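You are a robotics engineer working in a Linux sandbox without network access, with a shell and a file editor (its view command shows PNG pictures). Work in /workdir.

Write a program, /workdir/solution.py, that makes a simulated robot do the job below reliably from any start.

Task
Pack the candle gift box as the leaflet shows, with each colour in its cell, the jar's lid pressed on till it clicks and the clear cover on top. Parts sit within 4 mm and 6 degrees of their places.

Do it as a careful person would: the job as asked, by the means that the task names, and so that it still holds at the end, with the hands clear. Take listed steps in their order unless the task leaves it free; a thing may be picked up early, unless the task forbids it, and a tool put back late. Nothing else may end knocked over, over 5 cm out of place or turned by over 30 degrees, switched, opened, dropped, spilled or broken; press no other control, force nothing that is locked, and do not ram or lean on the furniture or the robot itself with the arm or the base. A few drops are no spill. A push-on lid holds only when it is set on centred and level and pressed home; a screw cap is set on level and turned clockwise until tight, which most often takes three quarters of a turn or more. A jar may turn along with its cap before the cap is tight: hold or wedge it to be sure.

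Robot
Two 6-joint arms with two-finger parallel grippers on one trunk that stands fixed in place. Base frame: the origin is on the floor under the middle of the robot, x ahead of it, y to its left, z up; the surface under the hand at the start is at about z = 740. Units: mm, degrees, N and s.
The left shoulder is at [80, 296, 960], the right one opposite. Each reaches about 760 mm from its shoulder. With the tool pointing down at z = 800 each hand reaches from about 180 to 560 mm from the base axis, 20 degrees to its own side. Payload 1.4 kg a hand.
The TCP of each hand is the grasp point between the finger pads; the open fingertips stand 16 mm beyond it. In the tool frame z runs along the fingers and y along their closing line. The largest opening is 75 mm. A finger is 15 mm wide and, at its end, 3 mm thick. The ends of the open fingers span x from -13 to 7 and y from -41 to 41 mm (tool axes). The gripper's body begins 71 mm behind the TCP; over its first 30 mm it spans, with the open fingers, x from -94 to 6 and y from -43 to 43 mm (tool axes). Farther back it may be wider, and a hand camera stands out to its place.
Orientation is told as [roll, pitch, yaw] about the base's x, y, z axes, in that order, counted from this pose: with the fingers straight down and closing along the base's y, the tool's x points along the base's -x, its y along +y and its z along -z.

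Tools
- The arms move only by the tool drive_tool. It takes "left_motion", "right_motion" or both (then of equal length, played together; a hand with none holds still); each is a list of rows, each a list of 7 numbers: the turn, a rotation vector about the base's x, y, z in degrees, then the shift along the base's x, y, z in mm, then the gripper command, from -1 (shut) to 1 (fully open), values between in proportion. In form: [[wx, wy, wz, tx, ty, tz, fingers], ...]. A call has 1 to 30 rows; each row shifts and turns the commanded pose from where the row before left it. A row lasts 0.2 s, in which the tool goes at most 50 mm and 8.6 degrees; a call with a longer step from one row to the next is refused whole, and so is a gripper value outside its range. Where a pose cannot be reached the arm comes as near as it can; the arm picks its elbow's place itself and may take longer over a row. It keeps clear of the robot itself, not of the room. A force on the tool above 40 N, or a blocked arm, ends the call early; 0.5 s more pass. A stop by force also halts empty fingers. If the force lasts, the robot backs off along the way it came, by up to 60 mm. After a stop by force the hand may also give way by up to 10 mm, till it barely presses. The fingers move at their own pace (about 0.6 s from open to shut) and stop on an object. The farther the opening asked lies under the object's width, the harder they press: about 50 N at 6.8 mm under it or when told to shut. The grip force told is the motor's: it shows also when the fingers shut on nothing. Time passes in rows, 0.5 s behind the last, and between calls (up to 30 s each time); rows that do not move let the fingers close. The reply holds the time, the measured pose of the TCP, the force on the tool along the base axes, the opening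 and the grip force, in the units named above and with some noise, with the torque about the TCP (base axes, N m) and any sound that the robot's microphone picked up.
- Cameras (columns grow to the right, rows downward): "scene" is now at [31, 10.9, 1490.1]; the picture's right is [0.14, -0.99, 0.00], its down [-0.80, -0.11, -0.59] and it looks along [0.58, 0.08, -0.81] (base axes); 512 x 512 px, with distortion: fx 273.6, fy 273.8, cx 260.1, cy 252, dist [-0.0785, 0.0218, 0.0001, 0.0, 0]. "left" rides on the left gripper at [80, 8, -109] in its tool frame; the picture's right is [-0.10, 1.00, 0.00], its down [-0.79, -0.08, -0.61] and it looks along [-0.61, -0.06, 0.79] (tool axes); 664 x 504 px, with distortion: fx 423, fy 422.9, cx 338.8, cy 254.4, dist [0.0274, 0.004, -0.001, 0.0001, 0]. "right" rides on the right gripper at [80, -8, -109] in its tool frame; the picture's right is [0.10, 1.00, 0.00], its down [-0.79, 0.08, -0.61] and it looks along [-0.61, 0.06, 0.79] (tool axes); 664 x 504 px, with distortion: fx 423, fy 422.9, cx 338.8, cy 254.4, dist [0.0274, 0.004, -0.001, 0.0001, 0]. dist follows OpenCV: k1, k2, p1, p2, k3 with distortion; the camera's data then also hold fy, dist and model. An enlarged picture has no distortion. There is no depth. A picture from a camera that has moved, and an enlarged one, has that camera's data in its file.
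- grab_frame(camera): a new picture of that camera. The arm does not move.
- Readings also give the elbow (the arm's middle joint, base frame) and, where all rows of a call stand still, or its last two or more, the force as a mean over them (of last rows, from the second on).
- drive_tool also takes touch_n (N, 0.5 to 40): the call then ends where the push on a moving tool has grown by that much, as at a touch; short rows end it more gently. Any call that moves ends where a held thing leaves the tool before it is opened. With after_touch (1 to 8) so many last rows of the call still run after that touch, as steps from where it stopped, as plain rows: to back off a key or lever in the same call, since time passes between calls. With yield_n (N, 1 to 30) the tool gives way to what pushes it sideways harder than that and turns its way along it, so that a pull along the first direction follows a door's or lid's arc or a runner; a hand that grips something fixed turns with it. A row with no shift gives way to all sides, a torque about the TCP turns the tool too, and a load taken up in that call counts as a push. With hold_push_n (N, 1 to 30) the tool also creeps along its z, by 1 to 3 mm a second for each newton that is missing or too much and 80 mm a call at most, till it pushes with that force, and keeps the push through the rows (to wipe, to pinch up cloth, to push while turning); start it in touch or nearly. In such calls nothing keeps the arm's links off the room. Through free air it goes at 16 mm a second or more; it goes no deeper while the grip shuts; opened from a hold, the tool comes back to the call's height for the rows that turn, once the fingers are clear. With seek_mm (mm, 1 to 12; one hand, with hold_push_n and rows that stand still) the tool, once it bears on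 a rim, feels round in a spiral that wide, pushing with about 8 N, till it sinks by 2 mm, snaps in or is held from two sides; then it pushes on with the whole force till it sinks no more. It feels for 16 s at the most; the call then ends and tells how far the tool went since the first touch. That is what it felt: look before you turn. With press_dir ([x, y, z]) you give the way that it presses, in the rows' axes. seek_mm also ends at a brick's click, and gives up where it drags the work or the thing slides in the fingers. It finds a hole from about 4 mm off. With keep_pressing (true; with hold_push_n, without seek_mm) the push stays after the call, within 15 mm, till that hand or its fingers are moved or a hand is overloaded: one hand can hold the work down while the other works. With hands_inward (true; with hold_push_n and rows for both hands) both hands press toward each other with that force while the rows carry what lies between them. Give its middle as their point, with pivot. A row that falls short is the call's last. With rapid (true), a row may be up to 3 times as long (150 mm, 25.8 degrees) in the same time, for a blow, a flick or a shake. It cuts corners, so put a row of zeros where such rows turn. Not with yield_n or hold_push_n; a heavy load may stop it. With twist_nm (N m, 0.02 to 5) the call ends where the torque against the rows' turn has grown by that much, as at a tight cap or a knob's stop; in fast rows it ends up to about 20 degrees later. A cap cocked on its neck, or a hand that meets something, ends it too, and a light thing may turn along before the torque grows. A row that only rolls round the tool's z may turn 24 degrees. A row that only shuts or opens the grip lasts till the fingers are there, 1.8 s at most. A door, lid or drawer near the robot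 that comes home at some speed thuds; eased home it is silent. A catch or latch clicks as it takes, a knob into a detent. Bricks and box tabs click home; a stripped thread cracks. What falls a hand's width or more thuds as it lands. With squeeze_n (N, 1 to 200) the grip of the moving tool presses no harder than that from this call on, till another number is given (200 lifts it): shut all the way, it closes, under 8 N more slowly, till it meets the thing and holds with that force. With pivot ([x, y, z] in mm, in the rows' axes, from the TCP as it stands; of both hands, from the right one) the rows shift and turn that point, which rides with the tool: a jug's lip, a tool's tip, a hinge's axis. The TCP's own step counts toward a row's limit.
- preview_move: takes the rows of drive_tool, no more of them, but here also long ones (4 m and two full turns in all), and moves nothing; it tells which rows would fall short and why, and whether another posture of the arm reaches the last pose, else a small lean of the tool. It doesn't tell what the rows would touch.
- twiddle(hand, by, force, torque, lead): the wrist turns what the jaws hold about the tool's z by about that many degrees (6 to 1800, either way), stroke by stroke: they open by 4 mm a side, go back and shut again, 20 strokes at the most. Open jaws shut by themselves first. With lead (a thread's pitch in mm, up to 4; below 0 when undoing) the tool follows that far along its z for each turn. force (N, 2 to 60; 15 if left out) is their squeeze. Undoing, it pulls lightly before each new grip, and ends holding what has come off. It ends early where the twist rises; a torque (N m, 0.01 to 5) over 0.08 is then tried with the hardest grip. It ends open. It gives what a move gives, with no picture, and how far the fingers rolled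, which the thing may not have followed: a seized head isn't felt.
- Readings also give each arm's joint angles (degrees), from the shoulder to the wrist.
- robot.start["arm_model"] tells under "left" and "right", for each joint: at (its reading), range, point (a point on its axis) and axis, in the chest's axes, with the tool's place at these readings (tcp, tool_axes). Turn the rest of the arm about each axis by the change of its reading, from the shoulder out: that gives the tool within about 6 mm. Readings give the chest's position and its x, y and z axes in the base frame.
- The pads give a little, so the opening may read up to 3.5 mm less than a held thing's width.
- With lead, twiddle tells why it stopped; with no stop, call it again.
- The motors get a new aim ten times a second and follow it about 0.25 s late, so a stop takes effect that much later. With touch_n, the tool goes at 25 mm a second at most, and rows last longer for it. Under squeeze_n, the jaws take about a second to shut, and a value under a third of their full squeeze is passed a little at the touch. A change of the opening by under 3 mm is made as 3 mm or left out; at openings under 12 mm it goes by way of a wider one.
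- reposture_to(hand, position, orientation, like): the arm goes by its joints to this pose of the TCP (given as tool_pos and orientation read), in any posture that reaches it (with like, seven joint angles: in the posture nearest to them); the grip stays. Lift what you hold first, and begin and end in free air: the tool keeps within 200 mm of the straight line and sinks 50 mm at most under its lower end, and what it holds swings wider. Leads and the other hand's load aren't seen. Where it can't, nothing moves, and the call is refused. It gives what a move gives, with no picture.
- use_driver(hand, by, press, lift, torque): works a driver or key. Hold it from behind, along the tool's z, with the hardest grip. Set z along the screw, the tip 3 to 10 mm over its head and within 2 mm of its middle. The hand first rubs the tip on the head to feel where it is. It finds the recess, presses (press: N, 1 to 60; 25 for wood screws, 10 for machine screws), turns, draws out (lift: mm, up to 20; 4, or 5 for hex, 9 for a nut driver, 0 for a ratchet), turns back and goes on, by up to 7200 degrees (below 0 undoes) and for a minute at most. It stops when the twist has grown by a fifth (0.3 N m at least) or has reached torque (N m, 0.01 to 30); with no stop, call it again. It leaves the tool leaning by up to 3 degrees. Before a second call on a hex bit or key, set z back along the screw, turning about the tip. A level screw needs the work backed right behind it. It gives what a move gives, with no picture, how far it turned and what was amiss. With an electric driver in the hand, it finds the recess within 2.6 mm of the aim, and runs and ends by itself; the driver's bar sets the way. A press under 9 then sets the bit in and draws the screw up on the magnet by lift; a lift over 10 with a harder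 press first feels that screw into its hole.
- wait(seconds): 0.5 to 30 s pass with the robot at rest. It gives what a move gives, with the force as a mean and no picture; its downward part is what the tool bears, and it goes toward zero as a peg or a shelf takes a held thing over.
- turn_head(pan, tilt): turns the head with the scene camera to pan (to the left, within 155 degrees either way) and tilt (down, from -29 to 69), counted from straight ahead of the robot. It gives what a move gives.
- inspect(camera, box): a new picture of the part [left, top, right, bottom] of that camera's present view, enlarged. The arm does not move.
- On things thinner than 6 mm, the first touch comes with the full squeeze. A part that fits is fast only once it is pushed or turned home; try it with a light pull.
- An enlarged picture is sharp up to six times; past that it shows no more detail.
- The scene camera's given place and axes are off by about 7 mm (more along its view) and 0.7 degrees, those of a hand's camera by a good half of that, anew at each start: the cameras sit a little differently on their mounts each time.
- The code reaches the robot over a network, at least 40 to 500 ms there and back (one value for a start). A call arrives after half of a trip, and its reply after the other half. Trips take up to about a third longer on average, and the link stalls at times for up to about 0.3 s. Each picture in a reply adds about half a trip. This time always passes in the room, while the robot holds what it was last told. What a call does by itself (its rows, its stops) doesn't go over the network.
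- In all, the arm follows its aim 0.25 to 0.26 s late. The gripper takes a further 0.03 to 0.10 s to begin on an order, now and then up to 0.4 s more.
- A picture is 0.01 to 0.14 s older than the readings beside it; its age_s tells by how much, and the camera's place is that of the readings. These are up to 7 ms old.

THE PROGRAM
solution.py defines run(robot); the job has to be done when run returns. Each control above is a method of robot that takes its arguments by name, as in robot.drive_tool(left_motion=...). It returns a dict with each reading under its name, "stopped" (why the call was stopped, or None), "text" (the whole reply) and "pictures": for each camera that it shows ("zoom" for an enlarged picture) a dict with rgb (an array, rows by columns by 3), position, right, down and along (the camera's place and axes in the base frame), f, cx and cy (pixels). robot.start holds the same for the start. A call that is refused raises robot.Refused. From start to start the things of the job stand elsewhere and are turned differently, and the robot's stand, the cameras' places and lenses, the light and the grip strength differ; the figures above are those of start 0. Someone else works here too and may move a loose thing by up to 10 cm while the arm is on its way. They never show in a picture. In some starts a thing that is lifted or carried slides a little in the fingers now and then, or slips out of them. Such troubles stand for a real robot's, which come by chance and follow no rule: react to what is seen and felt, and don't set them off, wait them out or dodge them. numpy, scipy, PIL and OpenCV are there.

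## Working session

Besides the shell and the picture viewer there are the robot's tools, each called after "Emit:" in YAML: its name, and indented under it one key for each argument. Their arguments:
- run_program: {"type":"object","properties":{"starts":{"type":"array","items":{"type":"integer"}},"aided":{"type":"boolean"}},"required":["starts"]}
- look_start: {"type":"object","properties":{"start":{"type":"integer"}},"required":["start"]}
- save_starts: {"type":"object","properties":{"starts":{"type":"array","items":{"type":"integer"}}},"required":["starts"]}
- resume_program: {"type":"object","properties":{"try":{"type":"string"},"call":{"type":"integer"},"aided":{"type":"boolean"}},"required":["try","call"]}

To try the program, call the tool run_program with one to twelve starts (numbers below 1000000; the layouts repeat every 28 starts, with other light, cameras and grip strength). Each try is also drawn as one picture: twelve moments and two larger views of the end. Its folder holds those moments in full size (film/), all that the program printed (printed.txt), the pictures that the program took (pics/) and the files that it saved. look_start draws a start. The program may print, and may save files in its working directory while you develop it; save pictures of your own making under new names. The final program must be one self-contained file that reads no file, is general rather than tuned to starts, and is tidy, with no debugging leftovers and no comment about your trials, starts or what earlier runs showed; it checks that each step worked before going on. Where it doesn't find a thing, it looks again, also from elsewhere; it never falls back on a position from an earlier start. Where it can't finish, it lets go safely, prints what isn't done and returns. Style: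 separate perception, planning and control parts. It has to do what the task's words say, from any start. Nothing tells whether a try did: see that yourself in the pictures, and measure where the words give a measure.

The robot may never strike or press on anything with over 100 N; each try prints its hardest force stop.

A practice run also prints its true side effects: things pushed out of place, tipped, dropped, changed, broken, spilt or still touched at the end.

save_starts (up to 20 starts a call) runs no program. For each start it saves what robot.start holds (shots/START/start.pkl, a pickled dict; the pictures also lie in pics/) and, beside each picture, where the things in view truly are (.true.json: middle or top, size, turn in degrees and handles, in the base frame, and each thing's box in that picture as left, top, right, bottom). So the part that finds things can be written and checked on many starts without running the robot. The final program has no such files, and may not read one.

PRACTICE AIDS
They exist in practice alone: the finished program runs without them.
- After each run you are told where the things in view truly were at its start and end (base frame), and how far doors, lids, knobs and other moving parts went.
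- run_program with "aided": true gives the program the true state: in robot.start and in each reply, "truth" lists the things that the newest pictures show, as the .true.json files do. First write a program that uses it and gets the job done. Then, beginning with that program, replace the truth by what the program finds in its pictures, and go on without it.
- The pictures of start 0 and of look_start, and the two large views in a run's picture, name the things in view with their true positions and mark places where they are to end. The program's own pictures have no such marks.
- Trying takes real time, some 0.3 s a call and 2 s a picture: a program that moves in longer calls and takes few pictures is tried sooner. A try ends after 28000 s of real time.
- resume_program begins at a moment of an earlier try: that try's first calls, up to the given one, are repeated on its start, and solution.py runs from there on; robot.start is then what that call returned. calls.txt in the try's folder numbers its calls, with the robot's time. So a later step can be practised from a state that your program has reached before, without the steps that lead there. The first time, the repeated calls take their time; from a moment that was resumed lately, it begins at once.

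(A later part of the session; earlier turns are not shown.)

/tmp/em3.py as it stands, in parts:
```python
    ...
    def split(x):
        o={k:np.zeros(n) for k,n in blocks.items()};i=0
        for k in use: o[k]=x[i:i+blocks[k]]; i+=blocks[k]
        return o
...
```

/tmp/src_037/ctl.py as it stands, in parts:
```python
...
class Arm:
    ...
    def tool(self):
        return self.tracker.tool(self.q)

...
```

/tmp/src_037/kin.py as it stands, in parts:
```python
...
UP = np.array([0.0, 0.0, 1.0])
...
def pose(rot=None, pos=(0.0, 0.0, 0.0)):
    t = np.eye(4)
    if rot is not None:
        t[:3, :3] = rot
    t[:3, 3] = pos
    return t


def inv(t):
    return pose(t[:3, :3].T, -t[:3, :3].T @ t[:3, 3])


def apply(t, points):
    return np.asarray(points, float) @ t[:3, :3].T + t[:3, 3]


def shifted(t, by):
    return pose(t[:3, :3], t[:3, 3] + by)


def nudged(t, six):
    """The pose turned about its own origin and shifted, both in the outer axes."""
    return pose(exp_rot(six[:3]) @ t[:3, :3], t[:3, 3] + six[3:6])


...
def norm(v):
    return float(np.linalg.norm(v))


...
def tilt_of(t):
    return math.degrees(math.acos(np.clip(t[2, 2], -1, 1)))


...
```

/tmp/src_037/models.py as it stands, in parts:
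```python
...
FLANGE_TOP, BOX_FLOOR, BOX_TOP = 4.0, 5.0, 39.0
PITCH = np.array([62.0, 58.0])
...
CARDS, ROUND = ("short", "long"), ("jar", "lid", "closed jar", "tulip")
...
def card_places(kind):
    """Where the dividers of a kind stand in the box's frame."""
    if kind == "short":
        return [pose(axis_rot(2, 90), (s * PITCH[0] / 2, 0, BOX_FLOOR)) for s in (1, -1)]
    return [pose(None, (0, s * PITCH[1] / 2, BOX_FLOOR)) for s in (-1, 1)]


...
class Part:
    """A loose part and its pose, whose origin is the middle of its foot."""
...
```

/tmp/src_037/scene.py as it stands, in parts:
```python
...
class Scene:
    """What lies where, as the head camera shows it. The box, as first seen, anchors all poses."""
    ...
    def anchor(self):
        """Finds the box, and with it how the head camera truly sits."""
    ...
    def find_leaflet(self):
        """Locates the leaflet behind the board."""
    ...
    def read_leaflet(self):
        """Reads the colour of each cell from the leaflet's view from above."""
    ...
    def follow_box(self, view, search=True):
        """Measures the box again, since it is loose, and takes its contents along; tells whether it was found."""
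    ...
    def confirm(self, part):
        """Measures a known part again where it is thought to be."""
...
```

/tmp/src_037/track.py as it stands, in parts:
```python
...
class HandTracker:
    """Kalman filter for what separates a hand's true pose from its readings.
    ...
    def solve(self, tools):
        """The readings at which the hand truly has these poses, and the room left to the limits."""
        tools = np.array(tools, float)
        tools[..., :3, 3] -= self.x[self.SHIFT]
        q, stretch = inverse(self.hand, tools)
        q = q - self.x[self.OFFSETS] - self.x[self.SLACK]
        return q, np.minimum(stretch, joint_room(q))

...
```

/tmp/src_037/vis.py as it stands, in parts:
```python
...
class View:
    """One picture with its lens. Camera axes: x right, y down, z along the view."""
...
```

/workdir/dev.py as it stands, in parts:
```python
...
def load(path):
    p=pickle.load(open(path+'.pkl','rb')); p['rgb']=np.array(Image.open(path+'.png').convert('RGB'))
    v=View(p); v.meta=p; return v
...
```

View /tmp/m.png

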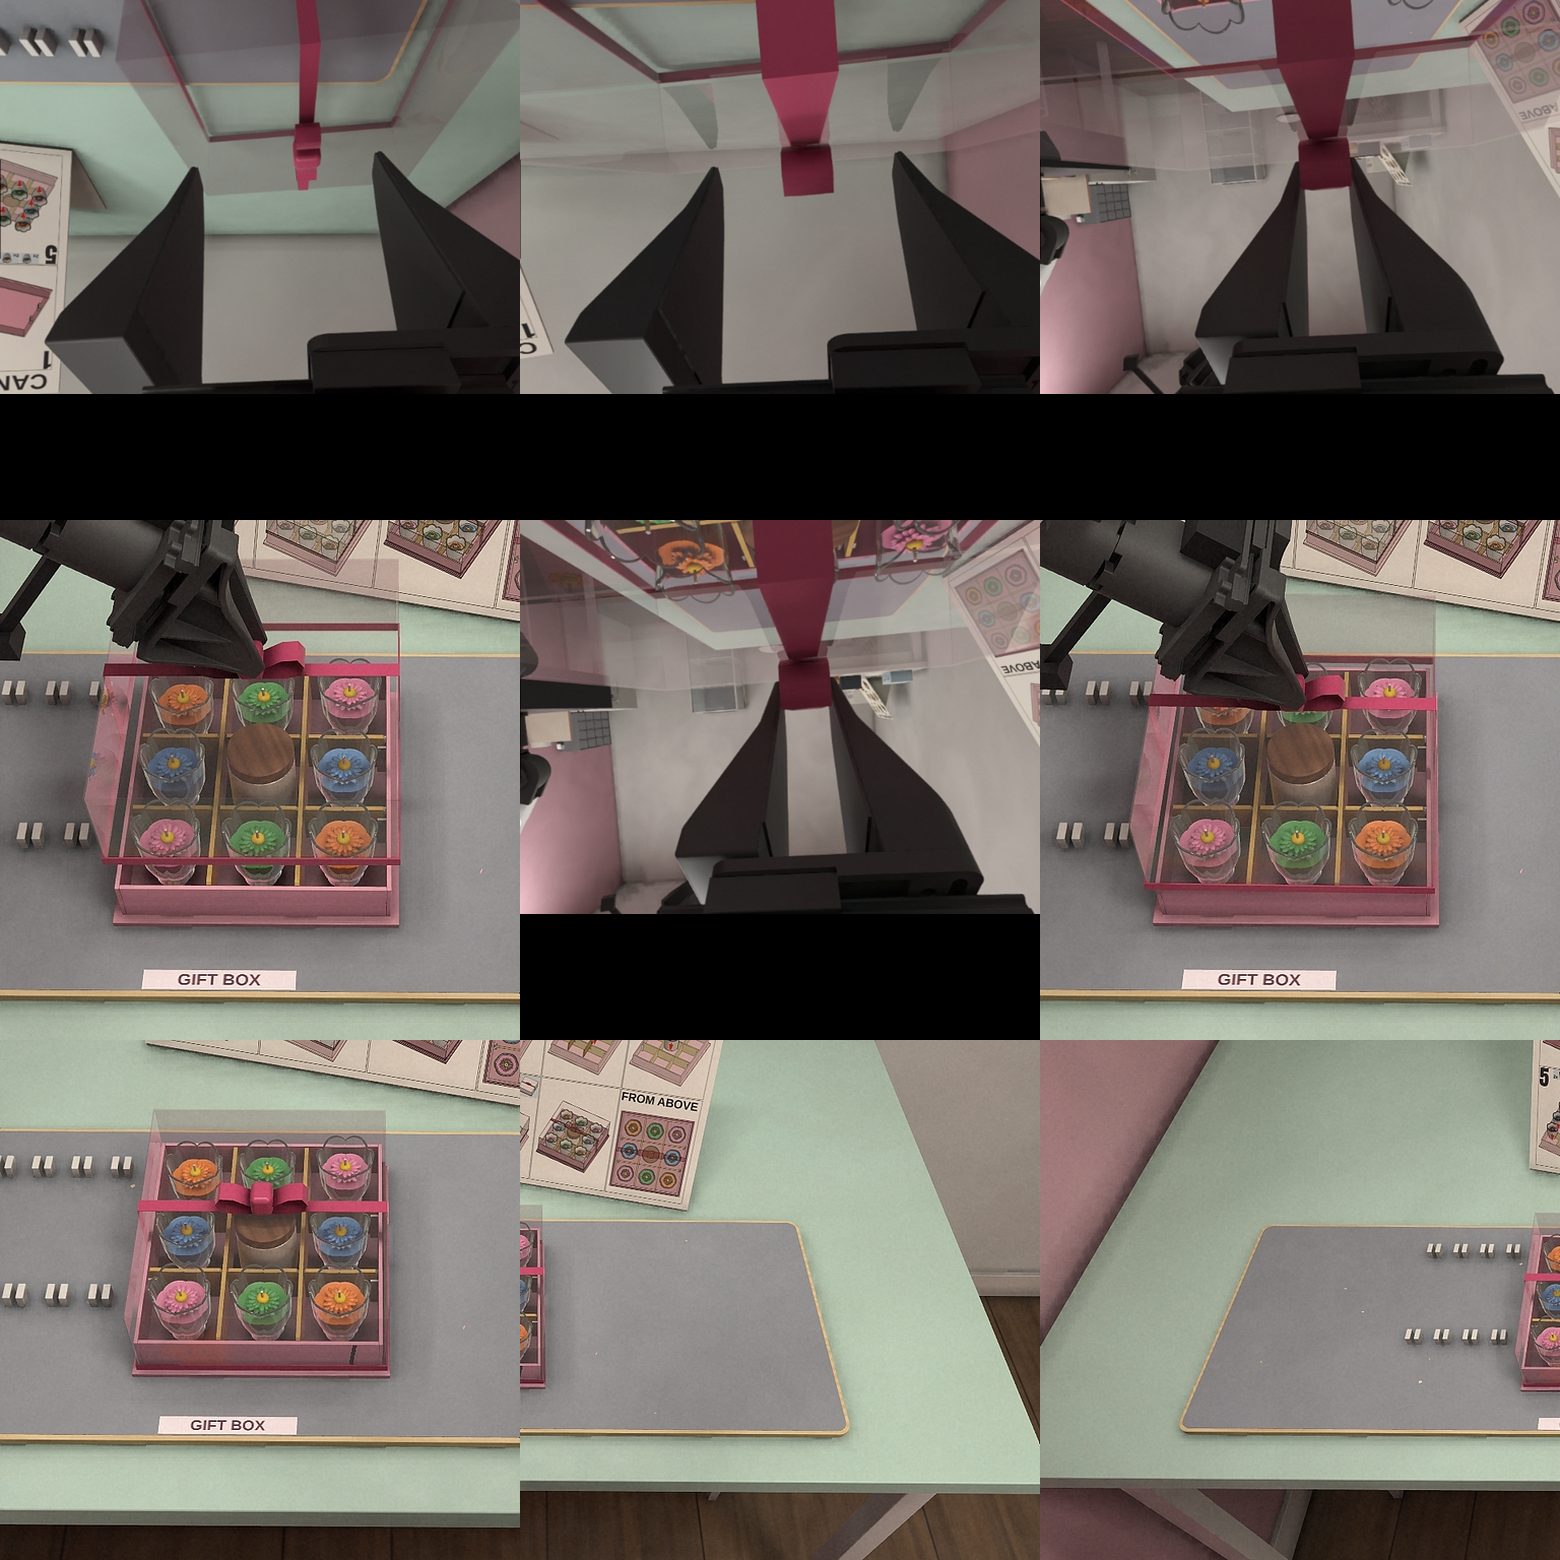

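```bash
cd /workdir; cat src/plan.py
```

```text
from scene import *

# ---------------------------------------------------------------- planning: room to move

PARK = np.array([-24.0, -22.0, 80.0, 64.0, 95.0, 3.0])
FAR = 40.0
# A finger's back edge and its thickness at some levels along the tool's z.
FINGER_LEVELS = [-55.0, -41.0, -28.0, -15.0, -3.0, 6.0, FINGER_TIP]
FINGER_BACK, FINGER_THICK = [-68, -57, -45, -33, -20.6, -13.6, -4.5], [24, 20, 14, 8.6, 6, 4.4, 3]


class Block:
    """An obstacle between two corners in a frame."""

    def __init__(self, frame, low, high):
        low, high = np.asarray(low, float), np.asarray(high, float)
        middle = frame @ pose(None, (low + high) / 2)
        self.back, self.half = inv(middle), (high - low) / 2
        self.middle, self.extent = middle[:3, 3], np.abs(middle[:3, :3]) @ self.half

    def excess(self, local):
        return np.abs(local) - self.half

    def distance(self, points):
        over = self.excess(apply(self.back, points))
        return np.sqrt((np.maximum(over, 0) ** 2).sum(-1)) + np.minimum(over.max(-1), 0)


class Drum(Block):
    """A round thing that widens evenly from its foot to its top."""

    def __init__(self, frame, foot, top, height):
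        super().__init__(frame, (-top, -top, 0), (top, top, height))
        self.foot, self.top = foot, top

    def excess(self, local):
        radius = np.interp(local[..., 2], [-self.half[2], self.half[2]], [self.foot, self.top])
        return np.stack([np.hypot(local[..., 0], local[..., 1]) - radius, np.abs(local[..., 2]) - self.half[2]], -1)


def solids_of(part, place=None):
    place = part.pose if place is None else place
    if part.kind in ROUND:
        return [Drum(place, 17 if part.kind == "tulip" else 23, part.size[0], part.size[2])]
    body = [Block(place, part.size * (-1, -1, 0), part.size)]
    return body + [Block(place, (-37, -10, 72), (37, 10, KNOT_TOP))] * (part.kind == "cover")


def obstacles_in(scene, skip=None):
    """The furniture, the robot's trunk and shelf, and all parts but one."""
    base = np.eye(4)
    found = [Block(base, (150, -900, 700), (1200, 900, TABLE_Z)), Block(base, (-100, -100, 0), (85, 100, 1500)),
             Block(base, (-100, -460, 820), (170, 460, 882)),
             Block(scene.board, (*-BOARD_HALF, TABLE_Z - BOARD_Z), (*BOARD_HALF, 0)),
             Block(scene.board, (-500, 650, -10), (600, 700, 700)),
             Block(scene.leaflet, (-8, -LEAFLET_HALF, -30), (LEAFLET_HEIGHT, LEAFLET_HALF, 4))]
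    found += [Block(scene.board, (x - 5, 96, 0), (x + 5, 215, 13)) for x in (-30, 100)]
    found += [Block(scene.box, *block) for block in box_blocks()]
    return found + [solid for part in scene.parts if part is not skip for solid in solids_of(part)]


def shell_points(low, high, spacing):
    """Points on the faces of a block."""
    axes = [np.linspace(a, b, max(2, math.ceil((b - a) / spacing) + 1)) for a, b in zip(low, high)]
    grid = np.stack(np.meshgrid(*axes), -1).reshape(-1, 3)
    return grid[((grid == low) | (grid == high)).any(1)]


def skin_of(part):
    """Points on a part, in its own frame."""
    if part.kind in ROUND:
        return np.vstack([part.corners(), [0, 0, 0]])
    return shell_points(part.size * (-1, -1, 0), part.size, 12 if part.kind in CARDS else 24)


def finger_hull(opening):
    """Points (x, y, z, padding) on the fingers, in the tool frame."""
    rows = []
    for z in (FINGER_TIP, 11, 6, 1, -4, -10, -16, -24, -32, -42, -55):
        back, thick = np.interp(z, FINGER_LEVELS, FINGER_BACK), np.interp(z, FINGER_LEVELS, FINGER_THICK)
        for x in np.linspace(back, FINGER_FRONT, 3 if z > 0 else 4):
            rows += [[x, sign * (opening / 2 + y), z, 0] for sign in (1, -1) for y in (0, thick)]
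    return np.array(rows, float)


def body_hull():
    """The same for the gripper's body, the wrist and the camera on its stalk."""
    body = shell_points((-92, -46, -100), (4, 46, -70), 24)
    rows = [[x, y, z, 7] for x, y, z in body if z > -80 or x in (-92, 4)]
    rows += [[-44, 0, -130, 52], [-44, 0, -170, 52]] + [[x, 0, -128, 16] for x in (20, 40, 60)]
    return np.array(rows + [[87, y, -118, 25] for y in (-8, 8)], float)


def hand_hull(opening, load=()):
    return np.vstack([finger_hull(opening), body_hull()] + [[*point, 0] for point in load])


def clearance(tools, hull, obstacles):
    """The least distance between the hull at each pose and any obstacle, up to FAR."""
    tools = np.asarray(tools).reshape(-1, 4, 4)
    points = (hull[:, :3] @ tools[:, :3, :3].transpose(0, 2, 1) + tools[:, None, :3, 3]).reshape(-1, 3)
    pads = np.tile(hull[:, 3], len(tools))
    least, reach = np.full(len(points), FAR), pads + FAR
    x, y, z = np.ascontiguousarray(points.T)
    for obstacle in obstacles if len(tools) else ():
        near = np.flatnonzero(z - reach < obstacle.middle[2] + obstacle.extent[2])
        for axis, values in enumerate((x, y)):
            near = near[np.abs(values[near] - obstacle.middle[axis]) - reach[near] < obstacle.extent[axis]]
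        least[near] = np.minimum(least[near], obstacle.distance(points[near]) - pads[near])
    return least.reshape(len(tools), len(hull)).min(1)


def raised(tracker, q, height, inward=0.0):
    """Readings that put the tool higher and nearer to the shoulder, as far as the joints allow."""
    tool = tracker.tool(q)
    back = unit((arm_root(tracker.hand) - tool[:3, 3]) * [1, 1, 0])
    lifted = tracker.solve(shifted(tool, UP * height + back * inward))[0]
    return np.clip(lifted, JOINT_LOW + 2, JOINT_HIGH - 2) if height or inward else q


def within_reach(tracker, tool):
    """The pose, drawn towards the shoulder till the arm reaches it with ease."""
    root = arm_root(tracker.hand)
    while tracker.solve(tool)[1] < 8 and norm((root - tool[:3, 3])[:2]) > 350:
        tool = shifted(tool, 15 * unit((root - tool[:3, 3]) * (1, 1, 0)))
    return tool


def vantage(tracker, part, hover):
    """Where to look at a part from: the hover, unless the hand leans so far there that it would see over the cover."""
    lean = math.degrees(math.atan2(-hover[2, 0], -hover[2, 2]))
    if part.kind != "cover" or lean < 35:
        return hover
    return within_reach(tracker, hover @ pose(axis_rot(1, lean - 28)))


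def route(tracker, start, goal, hull, obstacles):
    """A path of readings over the obstacles, and how far it falls short of the wanted room."""
    ends = tracker.tool(np.array([start, goal]))
    room = clearance(ends, hull, obstacles)
    level = ends[:, 2, 3].max()
    best = None
    for height, inward in ((None, 0), (0, 0), (25, 0), (50, 0), (80, 0), (120, 20), (120, 80), (180, 60)):
        stops = [start, goal]
        if height is not None:
            stops[1:1] = [raised(tracker, q, level + height - t[2, 3], inward) for q, t in zip(stops, ends)]
        path = np.vstack([np.linspace(a, b, 2 + int(np.abs(b - a).max() / 2))[1:] for a, b in zip(stops, stops[1:])])
        tools = tracker.tool(path)
        away = np.array([[norm(g[3:]) + 2 * norm(g[:3]) for g in (gap(t, end) for end in ends)] for t in tools])
        wanted = np.minimum((room - 1 + 0.25 * away).min(1), 28)
        lack = float((wanted - clearance(tools, hull, obstacles)).max())
        if best is None or lack < best[1] - 1:
            best = path, lack
        if lack <= 0:
            break
    return best


# ---------------------------------------------------------------- planning: grasps and transfers

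# How deep the fingers reach, what they read on the part, their squeeze, their openings to let go and
# to approach, the height from which the part is brought down, and roughly its mass.
Grip = namedtuple("Grip", "depth width squeeze release approach hover mass")
GRIPS = {"short": Grip(15, 2.2, 200, 14, 22, 48, 0.01),
         "long": Grip(15, 2.2, 200, 14, 22, 48, 0.01),
         "jar": Grip(15, 45.6, 40, 55, 70, 46, 0.1),
         "lid": Grip(7.5, 45, 200, 55, 70, 32, 0.01),
         "closed jar": Grip(20, 45.6, 40, 55, 70, 46, 0.11),
         "tulip": Grip(17, 42, 35, 53, 68, 46, 0.08),
         "cover": Grip(13, 19.2, 200, 33, 74, 66, 0.06)}
# Where along its length a divider may be taken.
CARD_HOLDS = {"short": (-64, -48, -14, 0, 14, 48, 64), "long": range(-60, 61, 15)}
# One pick and place: the tool's pose at the pick, and the part's pose at the end.
Leg = namedtuple("Leg", "cost hand part pick drop")
# The costs of a second pick, of each time that a grasp has failed, and of a grasp that cannot be made.
EXTRA_LEG, FAILED_BEFORE, NEVER = 22.0, 10.0, 1e4
PAD = np.array([[x, 0, z] for z in np.linspace(-20, FINGER_TIP, 37)
                for x in np.linspace(np.interp(z, FINGER_LEVELS, FINGER_BACK), FINGER_FRONT, 9)])


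def top_grasp(lean, top, depth):
    """The tool pose at which the pads reach that deep below a point, centred on it."""
    rot = tool_rot(0, lean)
    pad = PAD @ rot.T
    low = pad[:, 2].min()
    return pose(rot, np.subtract(top, [pad[pad[:, 2] < low + depth, 0].mean(), 0, low + depth]))


def turns_of(part):
    """The turns about its axis after which a part looks the same."""
    return np.array([pose(axis_rot(2, yaw)) for yaw in range(0, 360, 10 if part.kind in ROUND else 180)])


def grasps_of(part, lying=False):
    """Tool poses in the part's frame, by variant and by turn about the part's axis, and each variant's cost."""
    depth, top = GRIPS[part.kind].depth, KNOT_TOP if part.kind == "cover" else part.size[2]
    # Leaning far back, the fingers' broad roots would come down on the cover's top.
    leans = (-55, -48, -40) * (part.kind != "cover") + (-30, -20, -10, 0, 10, 18, 25, 31, 37, 43, 49, 55)
    offsets, per_mm = ((-4, 0, 4), 1.0) if tilt_of(part.pose) > 45 else (CARD_HOLDS.get(part.kind, (0,)), 0.08)
    cheap_lean = 100 if part.kind == "lid" else 250
    variants = [(top_grasp(lean, (offset, 0, top), depth), per_mm * abs(offset) + lean ** 2 / cheap_lean)
                for lean in leans for offset in offsets]
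    if lying:
        rots = [tool_rot(0, sign * lean) for sign in (1, -1) for lean in (65, 75, 85, 95, 105, 115, 122, 128, 133, 138)]
        variants = [(pose(rot, UP * height - rot @ (0, 0, 9)), (38 - height) / 2)
                    for rot in rots for height in (38, 28)]
    return np.array([turns_of(part) @ grasp for grasp, _ in variants]), np.array([cost for _, cost in variants])


def alike(tools, other):
    """Which of these tool poses lie within 14 degrees and 20 mm of another."""
    cosine = ((tools[..., :3, :3] * other[:3, :3]).sum((-2, -1)) - 1) / 2
    return (cosine > math.cos(math.radians(14))) & (np.linalg.norm(tools[..., :3, 3] - other[:3, 3], axis=-1) < 20)


def phase_of(part, place):
    """The turn about a tilted round part's axis that brings its y axis level."""
    return math.degrees(math.atan2(place[2, 1], place[2, 0])) if part.kind in ROUND and tilt_of(place) > 3 else 0.0


class Planner:
    """Chooses hand, grasp and, where one pick is not enough, a spot to set a part down on the way."""

    def __init__(self, scene, trackers, part):
        self.scene, self.trackers, self.part = scene, trackers, part
        self.obstacles = obstacles_in(scene, part)
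        self.grasps, self.extra = grasps_of(part)
        self.opening = GRIPS[part.kind].release + 2
        self.tables, self.least_room = {}, 1.0

    def costs(self, hand, place, rough=False):
        """What each grasp costs with the part at this place; rough costs leave the obstacles out."""
        key = hand, place.tobytes(), rough, len(self.grasps)
        if key in self.tables:
            return self.tables[key]
        tools = place @ self.grasps
        if rough:
            q, room = self.trackers[hand].solve(tools)
            above = tools.copy()
            above[..., 2, 3] += GRIPS[self.part.kind].hover
            room = np.minimum(room, self.trackers[hand].solve(above)[1] + 2)
            sideways = np.degrees(np.arcsin(np.abs(tools[..., 2, 1])))
            cost = 30 * np.exp(-np.maximum(room, 0) / 8) + 0.02 * np.abs(q[..., 5]) + 0.05 * np.abs(q[..., 4] - 90)
            unfit = (room < self.least_room + 2) | (tools[..., 2, 2] > -0.45) | (sideways > 20)
            cost = cost + 0.5 * sideways + self.extra[:, None] + NEVER * unfit
            cost += FAILED_BEFORE * sum(alike(tools, leg.pick) for leg in self.part.failed_legs if leg.hand == hand)
        else:
            cost = self.costs(hand, place, True).copy()
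            able = cost < NEVER
            fingers = clearance(tools[able], finger_hull(self.opening), self.obstacles)
            body = clearance(tools[able], body_hull(), self.obstacles + solids_of(self.part, place))
            cost[able] += 25 * np.exp(-np.maximum(fingers, 0) / 3) + 25 * np.exp(-np.maximum(body, 0) / 7)
            cost[able] += NEVER * (np.minimum(fingers, body) < self.least_room)
        self.tables[key] = cost
        return cost

    def leg(self, start, end, rough=False, lobes=False, turn=True):
        """The cheapest single pick that takes the part from one pose to another, or to its like."""
        spin = pose(axis_rot(2, phase_of(self.part, start)))
        count = self.grasps.shape[1]
        apart = np.subtract.outer(np.arange(count), np.arange(count))
        pairing = 60.0 * lobes * (apart % 6 != 0) + NEVER * (not turn) * (apart != 0)
        best = None
        for hand in self.trackers:
            if self.costs(hand, start @ spin, True).min() + self.costs(hand, end @ spin, True).min() > NEVER:
                continue
            picks, drops = self.costs(hand, start @ spin, rough), self.costs(hand, end @ spin, rough)
            total = picks[:, :, None] + drops[:, None] + pairing
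            v, i, j = np.unravel_index(total.argmin(), total.shape)
            if total[v, i, j] < (best.cost if best else NEVER):
                pick = start @ spin @ self.grasps[v, i]
                best = Leg(total[v, i, j], hand, self.part, pick, end @ spin @ self.grasps[v, j] @ inv(pick) @ start)
        return best

    def holding(self, held):
        """Plans from now on with the one grasp that the hand has, at each turn of the part about its axis."""
        self.grasps, self.extra, self.tables = (turns_of(self.part) @ inv(held))[None], np.zeros(1), {}
        self.least_room = -2.5

    def allows(self, held, place):
        self.holding(held)
        return all(self.costs(hand, place)[0, 0] < NEVER for hand in self.trackers)

    def put_down(self, hand, held, places):
        """The best pose at any of these places for a part that is already in the hand, or None."""
        self.holding(held)
        options = [(cost, place @ turn) for place in places
                   for cost, turn in zip(self.costs(hand, place)[0], turns_of(self.part))]
        cost, place = min(options, key=lambda option: option[0], default=(NEVER, None))
        return place if cost < NEVER else None

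    def spots(self):
        """Free places on the board where the part can stand."""
        if self.part.kind in CARDS:
            return []
        if self.part.kind == "cover":
            places = [pose(axis_rot(2, yaw), (x, y, 0))
                      for x in (-30, 20) for y in (-300, -250, 325) for yaw in range(0, 180, 30)]
        else:
            places = [pose(None, (x, y, 0)) for x in (-112, -60, 0, 60) for y in range(-390, 400, 30)]
        places = np.array([self.scene.board @ place for place in places])
        hull = np.array([[*point, 0] for point in skin_of(self.part)])
        above = [o for o in self.obstacles if o.middle[2] + o.extent[2] > BOARD_Z + 1]
        free = clearance(places, hull, above) > (8 if self.part.kind == "cover" else 16)
        held_up = [min(self.scene.board_depth(p)[0] for p in apply(place, self.part.corners())) > 0 for place in places]
        return list(places[free & held_up])

    def lying_spots(self, lying):
        """Free places at which a tulip can lie as at that pose, with any heading."""
        height = lying[2, 3] - self.scene.ground(apply(lying, UP * self.part.size[2] / 2)) + BOARD_Z
        return [pose(turn, [*(spot[:2, 3] - turn[:2, 2] * self.part.size[2] / 2), height])
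                for spot in self.spots()[::3] for turn in axis_rot(2, np.arange(0, 360, 30)) @ lying[:3, :3]]

    def by_way_of(self, spots, cost_on, turn=True, count=10):
        """The best first leg to one of the spots; cost_on(spot, rough) is the cost from there on."""
        def trip(spot, rough):
            first = self.leg(self.part.pose, spot, rough, turn=turn)
            if first is None:
                return Leg(NEVER, *[None] * 4)
            way = 0.015 * norm((spot - self.part.pose)[:3, 3]) + 0.05 * max(0, -SIDE[first.hand] * spot[1, 3])
            return first._replace(cost=first.cost + EXTRA_LEG + cost_on(spot, rough) + way)

        best = None
        for tried, (bound, i) in enumerate(sorted((trip(spot, True).cost, i) for i, spot in enumerate(spots))):
            if bound >= (best.cost if best else NEVER) or tried >= (count if best else 6 * count):
                break
            leg = trip(spots[i], False)
            best = leg if leg.cost < (best.cost if best else NEVER) else best
        return best

    def towards(self, goal):
        """The next leg on the part's way to its goal, or None."""
        def cost_of(leg):
            return leg.cost if leg else NEVER

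        part = self.part
        if tilt_of(part.pose) > 45:
            return self.by_way_of(self.spots(), lambda spot, rough: 0.0) or self.turn_lying()
        direct = None
        if part.kind != "lid" or tilt_of(part.pose) < 3 and self.scene.board_depth(part.middle)[0] > 0:
            direct = self.leg(part.pose, goal, lobes=part.kind == "tulip")
        if direct and direct.cost < EXTRA_LEG + 25:
            return direct
        beyond_reach = part.kind == "cover" and min(self.costs(hand, part.pose).min() for hand in self.trackers) > NEVER
        first = self.askew() if beyond_reach else self
        detour = first.by_way_of(self.spots(), lambda spot, rough: min(cost_of(self.leg(spot, goal, rough)), 500))
        return min(direct, detour, key=cost_of)

    def askew(self):
        """A planner whose grasps take the cover's bow at a slant: they reach farther, but hold it less exactly."""
        planner, skews = Planner(self.scene, self.trackers, self.part), np.array([15, -15, 30, -30, 42, -42, 54, -54])
        planner.grasps = np.vstack([pose(axis_rot(2, skew)) @ self.grasps for skew in skews])
        planner.extra = np.add.outer(0.3 * np.abs(skews), self.extra).ravel()
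        return planner

    def turn_lying(self):
        """A leg that lays a toppled part down again with a heading from which it can be stood up."""
        upright, stands = Planner(self.scene, self.trackers, self.part), self.spots()[::9]
        self.grasps, self.extra = grasps_of(self.part, lying=True)

        def cost_on(spot, rough):
            legs = [upright.leg(spot, stand, rough) for stand in stands]
            return min([leg.cost for leg in legs if leg] + [NEVER])
        return self.by_way_of(self.lying_spots(self.part.pose), cost_on, turn=False)
```

```bash
cd /workdir; cat > /tmp/repcov.py <<'E'
import sys,json; sys.path.insert(0,'/workdir')
from dev import *
import scene as S
from multiprocessing import Pool
def P(f):
    p=json.load(open(f[:-4]+'.json')); p['rgb']=np.array(Image.open(f).convert('RGB')); return p
def one(d):
    fs=sorted(glob.glob(d+'/pics/*.png'),key=lambda f:int(os.path.basename(f).split('_')[0]))
    class R:
        def __init__(s): s.q=[f for f in fs if not os.path.basename(f).startswith('000') and ('zoom' in f or 'scene' in f)]
        def grab_frame(s,camera): return {'pictures':{camera:P(s.q.pop(0))}}
        def inspect(s,camera,box): return {'pictures':{'zoom':P(s.q.pop(0))}}
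    r=R(); sc=S.Scene(r); sc.anchor(); sc.find_leaflet(); sc.read_leaflet()
    z=['zoom' in f for f in fs]
    sv=[i for i in range(1,len(fs)-2) if z[i] and z[i+1] and z[i+2] and not z[i-1]][1:]
    out=d+'\n'; ref=None
    for i in sv[:2]:
        v=View(P(fs[i])); v.camera=nudged(v.told,sc.error); sc.follow_box(v)
    for i in [k for k in range(sv[-2],sv[-1]+1) if z[k] and not z[k-1]]:
        v=View(P(fs[i])); v.camera=nudged(v.told,sc.error); sc.views=[v]
        if ref is None:
            sc.parts=[]; sc.follow_box(v)
            sc.parts=[Part(k,sc.box@at) for k in CARDS for at in card_places(k)]
            cand=[Part('tulip',sc.box@pose(None,[*(PITCH*c),BOX_FLOOR]),sc.scheme[c]) for c in S.CELLS]
            found=[p for p in cand if sc.confirm(p)]
            sc.parts+=found; sc.follow_box(v); [sc.confirm(p) for p in found]
            ref=[p.pose.copy() for p in found]; box=sc.box
            out+='   '+os.path.basename(fs[i])[:3]+' at  '+' '.join('%5.1f,%4.1f'%tuple((lambda l:l-np.round(l/PITCH)*PITCH)(apply(inv(box),p.middle)[:2])) for p in found)+'\n'
        else:
            s=''
            for p,r0 in zip(found,ref):
                p.pose=r0.copy(); ok=sc.confirm(p) and p.share>0.5; s+=' %5.1f,%4.1f'%tuple((p.pose-r0)[:2,3]) if ok else '      -    '
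            out+='   '+os.path.basename(fs[i])[:3]+' by '+s+'\n'
    return out
if __name__=='__main__':
    for o in Pool(2).map(one,sorted(sum([glob.glob('runs/'+a) for a in sys.argv[1:]],[]))): print(o,end='')
E
python3 /tmp/repcov.py '037_start*' '033_start*'
```

```text
runs/033_start103
   848 at    0.5,-0.5   1.2,-0.7   2.3, 0.7   0.3, 0.0   0.6,-1.1   0.8,-0.1  -0.9, 0.7   1.0, 1.1
   855 by    0.0, 0.0  -0.0,-0.0  -0.0,-0.0   0.0, 0.0  -0.0,-0.0  -0.0,-0.0  -0.1,-0.0   0.0,-0.0
runs/033_start71
   522 at    0.4, 0.3   0.7, 0.3   2.2,-0.4   0.7, 0.2   1.4, 0.9  -0.5,-0.5   1.5,-0.0   1.0, 1.0
   538 by       -          -      -0.8, 3.1  -0.0, 0.0  -0.0, 0.0   0.1,-0.1   0.1,-0.2   0.1,-0.1
   542 by   -0.0,-0.0      -       0.1,-0.2  -0.0, 0.1   0.1, 0.0   0.1,-0.1   0.1,-0.1   0.1,-0.1
runs/033_start72
   510 at    0.9, 0.1   0.1,-0.5   2.0, 0.3   0.2, 0.1  -1.6, 0.1   1.7,-0.4   0.6, 0.1   0.5, 0.2
   523 by   -0.1,-0.0      -      -0.2,-0.0  -0.1,-0.0  -0.3, 0.0  -0.1,-0.1  -0.0,-0.1  -0.1,-0.0
   528 by   -0.1,-0.0      -      -0.2, 0.0  -0.1,-0.0  -0.2, 0.1  -0.0,-0.1  -0.1,-0.0  -0.1, 0.0
runs/033_start73
   522 at   -0.6,-1.6  -0.1,-2.6   1.4, 1.2   0.0,-1.4  -0.3,-1.1   1.6, 0.5  -0.1, 2.2  -0.1, 0.1
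   535 by       -          -          -      -0.2,-0.1  -0.1,-0.0  -0.0,-0.0   0.0,-0.1   0.0,-0.1
   542 by       -          -      -0.1,-0.1  -0.2,-0.2  -0.1, 0.0  -0.0, 0.0   0.0,-0.1   0.0,-0.1
runs/033_start74
   517 at   -0.2, 1.6  -0.9,-1.3   1.2, 1.6  -0.4, 0.4   2.2, 0.9   1.6, 0.2   0.7,-1.3   1.9, 1.2
   530 by       -          -       0.2,-0.1  -0.2,-0.2  -0.1,-0.1  -0.0,-0.0   0.2,-0.1   0.1,-0.0
   534 by       -          -      -0.1, 0.0  -0.2,-0.2  -0.2,-0.1   0.0,-0.0   0.1,-0.1   0.1,-0.0
runs/033_start84
   503 at    1.2,-0.4  -0.3,-1.4   1.3, 1.5   0.4, 0.1   0.9,-1.3  -0.7, 0.1  -0.3, 1.8   1.4,-0.7
   519 by       -          -          -      -0.1,-0.0  -0.1,-0.1   0.0, 0.1  -0.0,-0.1   0.0, 0.0
   523 by       -          -      -0.1,-0.1  -0.1,-0.0  -0.2,-0.1   0.1, 0.1   0.0,-0.1   0.1, 0.0
runs/033_start85
   516 at    1.6, 0.7   0.9, 0.8  -0.2, 0.2   1.9, 0.8   1.6, 0.4   1.8, 0.5   1.2, 0.2   1.3, 0.0
   532 by       -          -          -      -0.1,-0.1  -0.1,-0.1  -0.1,-0.1   0.0,-0.1   0.1,-0.1
   536 by   -0.2,-0.0      -      -0.1, 0.0  -0.0,-0.0  -0.1,-0.1   0.0,-0.1   0.1,-0.1   0.0,-0.0
runs/033_start86
   549 at   -1.1, 0.8  -0.1,-0.6  -0.8, 1.4   0.2,-1.1  -1.3,-0.9   0.9, 2.3   0.0,-1.9  -0.8, 0.4
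   564 by       -          -          -      -0.0,-0.0  -0.0, 0.2   0.1,-0.0   0.2,-0.1   0.0, 0.0
   570 by   -0.0, 0.0      -      -0.0,-0.2  -0.1,-0.1  -0.2, 0.1   0.0,-0.1   0.2,-0.1   0.0, 0.1
runs/033_start88
   523 at    1.7, 1.0  -0.3, 0.8   1.0,-0.1   0.5, 0.4   0.8,-0.5   1.7, 0.4   1.0,-0.2   0.7, 0.7
   537 by   -0.1,-0.1      -      -0.2,-0.1   0.0,-0.0   0.1, 0.1   0.1,-0.0   0.0,-0.2   0.2,-0.0
   546 by    0.1,-0.0      -      -0.0,-0.1   0.0,-0.1   0.0, 0.0   0.1,-0.0   0.1,-0.1   0.2,-0.0
runs/033_start89
   720 at    0.9, 0.8  -1.2,-0.1   0.5, 0.2   0.7,-0.4  -0.3,-0.9   0.7,-1.1   0.6,-0.9   1.2, 1.6
   733 by       -          -      -0.0,-0.1  -0.2,-0.3  -0.1,-0.1   0.1,-0.1   0.1,-0.2   0.0,-0.1
   739 by    0.1, 0.0      -      -0.1,-0.2  -0.1,-0.3  -0.0,-0.1   0.1,-0.1   0.2,-0.2   0.1,-0.1
runs/033_start91
   628 at    1.7, 0.2   1.0, 0.1   0.1, 1.0   1.3, 0.2  -0.5,-1.1   1.7,-0.4   0.6, 0.8   0.6, 0.8
   643 by       -          -          -      -0.1,-0.0  -0.1, 0.0   0.1, 0.0   0.2,-0.0   0.1, 0.1
   649 by       -          -          -      -0.1,-0.0  -0.0, 0.1   0.2, 0.1   0.3, 0.0  -1.5, 0.7
runs/033_start96
   579 at    0.5,-0.1   0.9, 0.7   1.4,-1.0   0.8, 2.3  -0.4,-1.6   1.1, 1.5   1.8,-0.7   1.3, 0.6
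   594 by       -          -          -      -0.1,-0.0  -0.1, 0.0  -0.1,-0.0   0.0, 0.0   0.0, 0.0
   599 by       -          -          -      -0.1,-0.1  -0.1, 0.0  -0.1,-0.1   0.1, 0.0   0.0, 0.1
runs/037_start100
   479 at    2.4, 0.8  -0.2, 0.6   1.2, 0.2   1.7,-0.1   0.1,-0.1   0.9, 1.5   0.2, 0.6   1.0, 0.3
   492 by    0.0, 0.0      -          -       0.0, 0.1  -0.0, 0.0   0.1,-0.0   0.2,-0.2   0.2,-0.1
   497 by    0.1, 0.0      -      -0.3, 0.1   0.0, 0.0   0.1, 0.0   0.1,-0.1   0.3,-0.2   0.2,-0.1
runs/037_start104
   107 at   -0.0,-0.9   0.5, 1.9   1.6, 0.3  -0.2, 0.3   1.8,-0.7   1.8,-1.6   0.2, 0.2   1.6, 0.0
   109 by       -          -          -      -0.0,-0.1  -0.0, 0.0   0.0,-0.0  -0.0,-0.1   0.2,-0.1
   109 by       -          -       0.1,-0.1  -0.1,-0.2   0.0,-0.0   0.0,-0.0  -0.1,-0.1   0.1,-0.1
runs/037_start131
   552 at   -1.2,-0.4  -1.3, 0.7   1.3,-0.3   0.2, 1.5   0.3, 0.2   1.2,-0.1   0.5,-1.9   1.2,-0.4
   570 by   -2.6, 0.6  -0.1,-0.1   1.7,-2.5  -0.1,-0.1  -0.0,-0.2   0.0,-0.1  -0.0,-0.1  -0.1,-0.0
   576 by       -          -       1.9,-2.5  -0.1,-0.1  -0.0,-0.2   0.1,-0.1   0.1,-0.1  -0.1,-0.0
runs/037_start87
   529 at   -0.1,-2.4   0.7, 0.3   1.4, 0.3   2.4, 1.2   1.0,-1.1   0.9,-1.0  -0.3, 1.5   2.4, 0.8
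   544 by       -          -       0.1,-0.2  -0.3,-0.2  -0.0,-0.2  -0.0,-0.2   0.1,-0.1  -0.0,-0.2
   550 by   -0.2,-0.0      -       0.1,-0.2  -0.2,-0.2  -0.1,-0.1   0.0,-0.2   0.2,-0.1   0.0,-0.1
runs/037_start90
   994 at    1.8,-0.9   0.4, 0.2   0.5, 0.5   0.2,-1.1   2.1, 0.9   0.2,-1.6   0.8, 0.2
   102 by    0.0, 0.0  -0.0,-0.0   0.0, 0.0   0.0, 0.0   0.0,-0.0   0.0,-0.0  -0.0,-0.0
runs/037_start92
   497 at    1.7,-1.2  -1.6, 0.5  -0.1,-0.1  -1.6, 0.5   1.9,-1.3   0.9,-0.2   0.5, 0.4   1.5, 0.5
   514 by       -          -          -      -0.4,-0.0  -0.3,-0.0  -0.1, 0.0  -0.1,-0.1  -0.1, 0.1
   519 by       -          -      -0.2, 0.1  -0.3,-0.1  -0.1,-0.1  -0.2,-0.0   0.0,-0.1  -0.1, 0.1
runs/037_start93
   532 at    0.0, 0.1  -0.5, 0.2  -0.2,-1.0   0.3,-1.6   1.3, 0.7   0.6,-0.3   1.6,-0.8   2.2, 0.3
   547 by       -          -          -       0.0, 0.0  -0.1, 0.0   0.2,-0.0   0.1,-0.0   0.0,-0.0
   552 by       -          -      -0.2,-0.0  -0.0, 0.0  -0.1, 0.0   0.2,-0.0   0.1,-0.1   0.1, 0.0
runs/037_start94
   559 at    0.3, 0.5  -0.0, 0.4   0.3,-0.0   0.1,-2.2   2.1,-1.0  -2.0,-1.1   1.3, 1.2   0.7, 0.6
   574 by       -          -          -      -0.1,-0.0  -0.1,-0.1   0.1,-0.1   0.1,-0.1  -0.0,-0.1
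   580 by   -0.3,-0.0      -      -0.0,-0.0  -0.2,-0.0  -0.2,-0.1   0.0,-0.1   0.1,-0.1   0.0,-0.1
runs/037_start95
   579 at    1.0, 0.3  -0.6,-2.0  -0.0,-0.7  -0.4, 2.1   1.5,-0.7   0.6,-0.8   2.0, 0.8   1.5, 0.8
   596 by   -0.5, 0.2  -0.3, 0.0  -0.3,-0.0  -0.2,-0.1  -0.3, 0.0  -0.1, 0.0  -0.1, 0.0  -0.0, 0.1
   603 by       -          -      -0.0,-0.0  -0.2,-0.1  -0.3, 0.0   0.0, 0.0  -0.0, 0.1  -0.1, 0.0
runs/037_start97
   651 at    2.6,-0.5  -0.2,-0.9   0.2, 0.4   1.1, 0.9   0.6, 0.9  -1.3, 0.9  -1.0, 0.8   0.3, 1.1
   666 by       -          -          -      -0.2,-0.0  -0.2, 0.1  -0.1,-0.1   0.1,-0.1   0.1,-0.1
   671 by       -          -      -0.1, 0.0  -0.2,-0.1  -0.1, 0.0  -0.0,-0.0   0.1, 0.0   0.1,-0.0
runs/037_start98
   531 at    0.3,-0.0   1.6,-0.5   2.1, 1.1   0.2, 0.8   2.0,-0.7   1.8, 1.3   1.3,-0.6   1.6, 1.4
   554 by       -          -          -      -0.0, 0.1  -0.1,-0.1   0.1,-0.0   0.1,-0.0   0.0,-0.1
   566 by    0.0,-0.1      -       0.1,-0.0  -0.0, 0.1  -0.1,-0.1   0.1,-0.0   0.2,-0.0   0.1,-0.1
runs/037_start99
   560 at    1.6, 1.6   0.4, 0.7  -0.3, 0.1   0.9, 0.8   1.0,-0.8   1.4, 0.7   0.9, 0.6   0.7, 0.2
   578 by   -0.2,-0.0      -      -0.2, 0.0  -0.2, 0.1  -0.2, 0.1  -0.1,-0.1   0.1, 0.0  -0.1, 0.2
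   586 by   -0.3, 0.1      -      -0.5,-0.0  -0.0,-0.0  -0.2, 0.1  -0.1,-0.0  -0.0, 0.1  -0.1, 0.1
```

```bash
cd /workdir; cat runs/0{27,30,31,32}_start*/log.txt | grep -E "^TROUBLE" | sed -E 's/(orange|green|blue|pink) //; s/[0-9.]+//g' | cut -c1-110 | sort | uniq -c | sort -rn | head -20
cat > /tmp/covroom.py <<'E'
import sys; sys.path.insert(0,'/workdir')
from dev import *
from plan import *
for d in sorted(glob.glob('runs/03[0125]_start*')):
    fs=sorted(glob.glob(d+'/v*_[lr]_cover_place.pkl'))
    for f in fs:
        p=pickle.load(open(f,'rb')); h=p['cam']; a=p['arms'][h]
        t=HandTracker(h); t.x=a['x']; tool=t.tool(a['q']); loc=inv(p['scene']['box'])@tool@a['load'][2]
        if norm(loc[:2,3])>30 or loc[2,3]<55: continue
        print(d[5:],h[0],loc[:3,3].round(0),'tilt %.1f'%tilt_of(loc),'room',[int(t.solve(shifted(tool,UP*z))[1]) for z in (0,15,30,45)],end=' | ')
        break
    else: continue
    print()
E
python3 /tmp/covroom.py
```

```text
     22 TROUBLE the part for the next place cannot be found or reached
     11 TROUBLE the tulip is not where it was
      6 TROUBLE the tulip slipped out
      6 TROUBLE the lid does not go into its place
      6 TROUBLE the left hand was stopped: stopped in row  (left hand): the held thing left the tool; the commanded po
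      5 TROUBLE the long divider does not go into its place
      4 TROUBLE the right hand was stopped: stopped in row  (right hand): the held thing left the tool; the commanded 
      3 TROUBLE the cover slipped out
      2 TROUBLE the short divider does not go into its place
      1 TROUBLE the tulip was not caught
      1 TROUBLE the right hand was stopped: out of reach
      1 TROUBLE the right hand cannot reach its aim
      1 TROUBLE the long divider cannot be made out in the hand
      1 TROUBLE the lid is not where it was
      1 TROUBLE the leaflet's colours cannot be found
      1 TROUBLE the jar slipped out
      1 TROUBLE the jar is not where it was
030_start31 l [-2.  0. 73.] tilt 0.1 room [22, 16, 11, 4] | 
030_start38 l [-5. -5. 66.] tilt 0.9 room [21, 18, 13, 8] | 
030_start45 l [-2. -1. 65.] tilt 0.8 room [17, 13, 6, -1] | 
030_start46 l [-2.  2. 69.] tilt 0.5 room [21, 17, 14, 10] | 
030_start48 l [-0.  1. 68.] tilt 0.4 room [15, 9, 3, -5] | 
030_start49 l [-2.  3. 63.] tilt 1.1 room [24, 21, 18, 14] | 
030_start50 l [-1. -0. 68.] tilt 0.2 room [22, 18, 15, 12] | 
030_start51 l [-2.  3. 66.] tilt 1.0 room [20, 16, 12, 7] | 
030_start52 l [-0. -1. 69.] tilt 0.2 room [29, 23, 17, 11] | 
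030_start53 l [-2.  0. 69.] tilt 0.7 room [18, 13, 7, 1] | 
030_start54 l [-5.  0. 62.] tilt 1.3 room [16, 10, 5, -4] | 
030_start55 l [ 1.  3. 68.] tilt 0.9 room [18, 18, 18, 18] | 
031_start56 l [-3.  4. 61.] tilt 1.4 room [16, 12, 7, 0] | 
031_start57 l [-1.  3. 68.] tilt 0.7 room [25, 21, 17, 12] | 
031_start58 l [-1.  4. 64.] tilt 1.0 room [19, 15, 10, 4] | 
031_start60 l [-2. -0. 66.] tilt 0.3 room [24, 20, 16, 12] | 
031_start61 l [-1. -3. 75.] tilt 0.6 room [18, 14, 11, 7] | 
031_start62 l [-2.  2. 64.] tilt 1.0 room [16, 12, 7, 1] | 
031_start63 l [-3.  2. 63.] tilt 1.3 room [23, 18, 13, 7] | 
031_start64 l [-1.  2. 65.] tilt 0.7 room [13, 7, 1, -5] | 
031_start65 l [-2.  1. 64.] tilt 0.8 room [27, 23, 20, 16] | 
031_start67 l [-4.  1. 72.] tilt 0.3 room [18, 12, 7, 0] | 
031_start68 l [ 1. -1. 80.] tilt 0.5 room [24, 19, 14, 8] | 
031_start75 l [-3.  3. 62.] tilt 1.5 room [25, 20, 15, 10] | 
032_start59 l [-6.  3. 61.] tilt 1.3 room [23, 18, 12, 6] | 
032_start66 l [-5. -2. 64.] tilt 1.1 room [21, 17, 13, 8] | 
032_start69 l [-1. -4. 73.] tilt 0.9 room [16, 13, 9, 5] | 
032_start70 l [-3.  3. 62.] tilt 1.4 room [18, 13, 7, 1] | 
032_start76 l [-6.  3. 61.] tilt 1.7 room [14, 9, 3, -4] | 
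032_start77 l [-2.  1. 66.] tilt 0.9 room [24, 20, 17, 13] | 
032_start78 l [-3.  2. 64.] tilt 1.0 room [21, 17, 14, 11] | 
032_start79 l [-1.  3. 65.] tilt 0.9 room [21, 18, 14, 9] | 
032_start80 l [-3.  2. 63.] tilt 1.1 room [27, 22, 16, 9] | 
032_start81 l [-3.  1. 64.] tilt 1.1 room [16, 11, 5, -4] | 
032_start82 l [-3.  2. 61.] tilt 1.4 room [13, 8, 2, -4] | 
032_start83 l [ 2.  2. 69.] tilt 0.7 room [18, 18, 18, 18] | 
035_start103 l [-5.  2. 63.] tilt 1.4 room [24, 19, 14, 9] | 
035_start19 l [-2.  5. 64.] tilt 1.3 room [18, 13, 8, 2] | 
035_start20 l [-2.  2. 66.] tilt 0.9 room [22, 16, 10, 4] | 
035_start48 l [-3.  2. 62.] tilt 1.3 room [22, 17, 11, 4] | 
035_start75 l [-1.  4. 64.] tilt 1.4 room [17, 12, 7, 1] | 
035_start76 l [-3.  2. 62.] tilt 1.5 room [22, 16, 11, 4] | 
```

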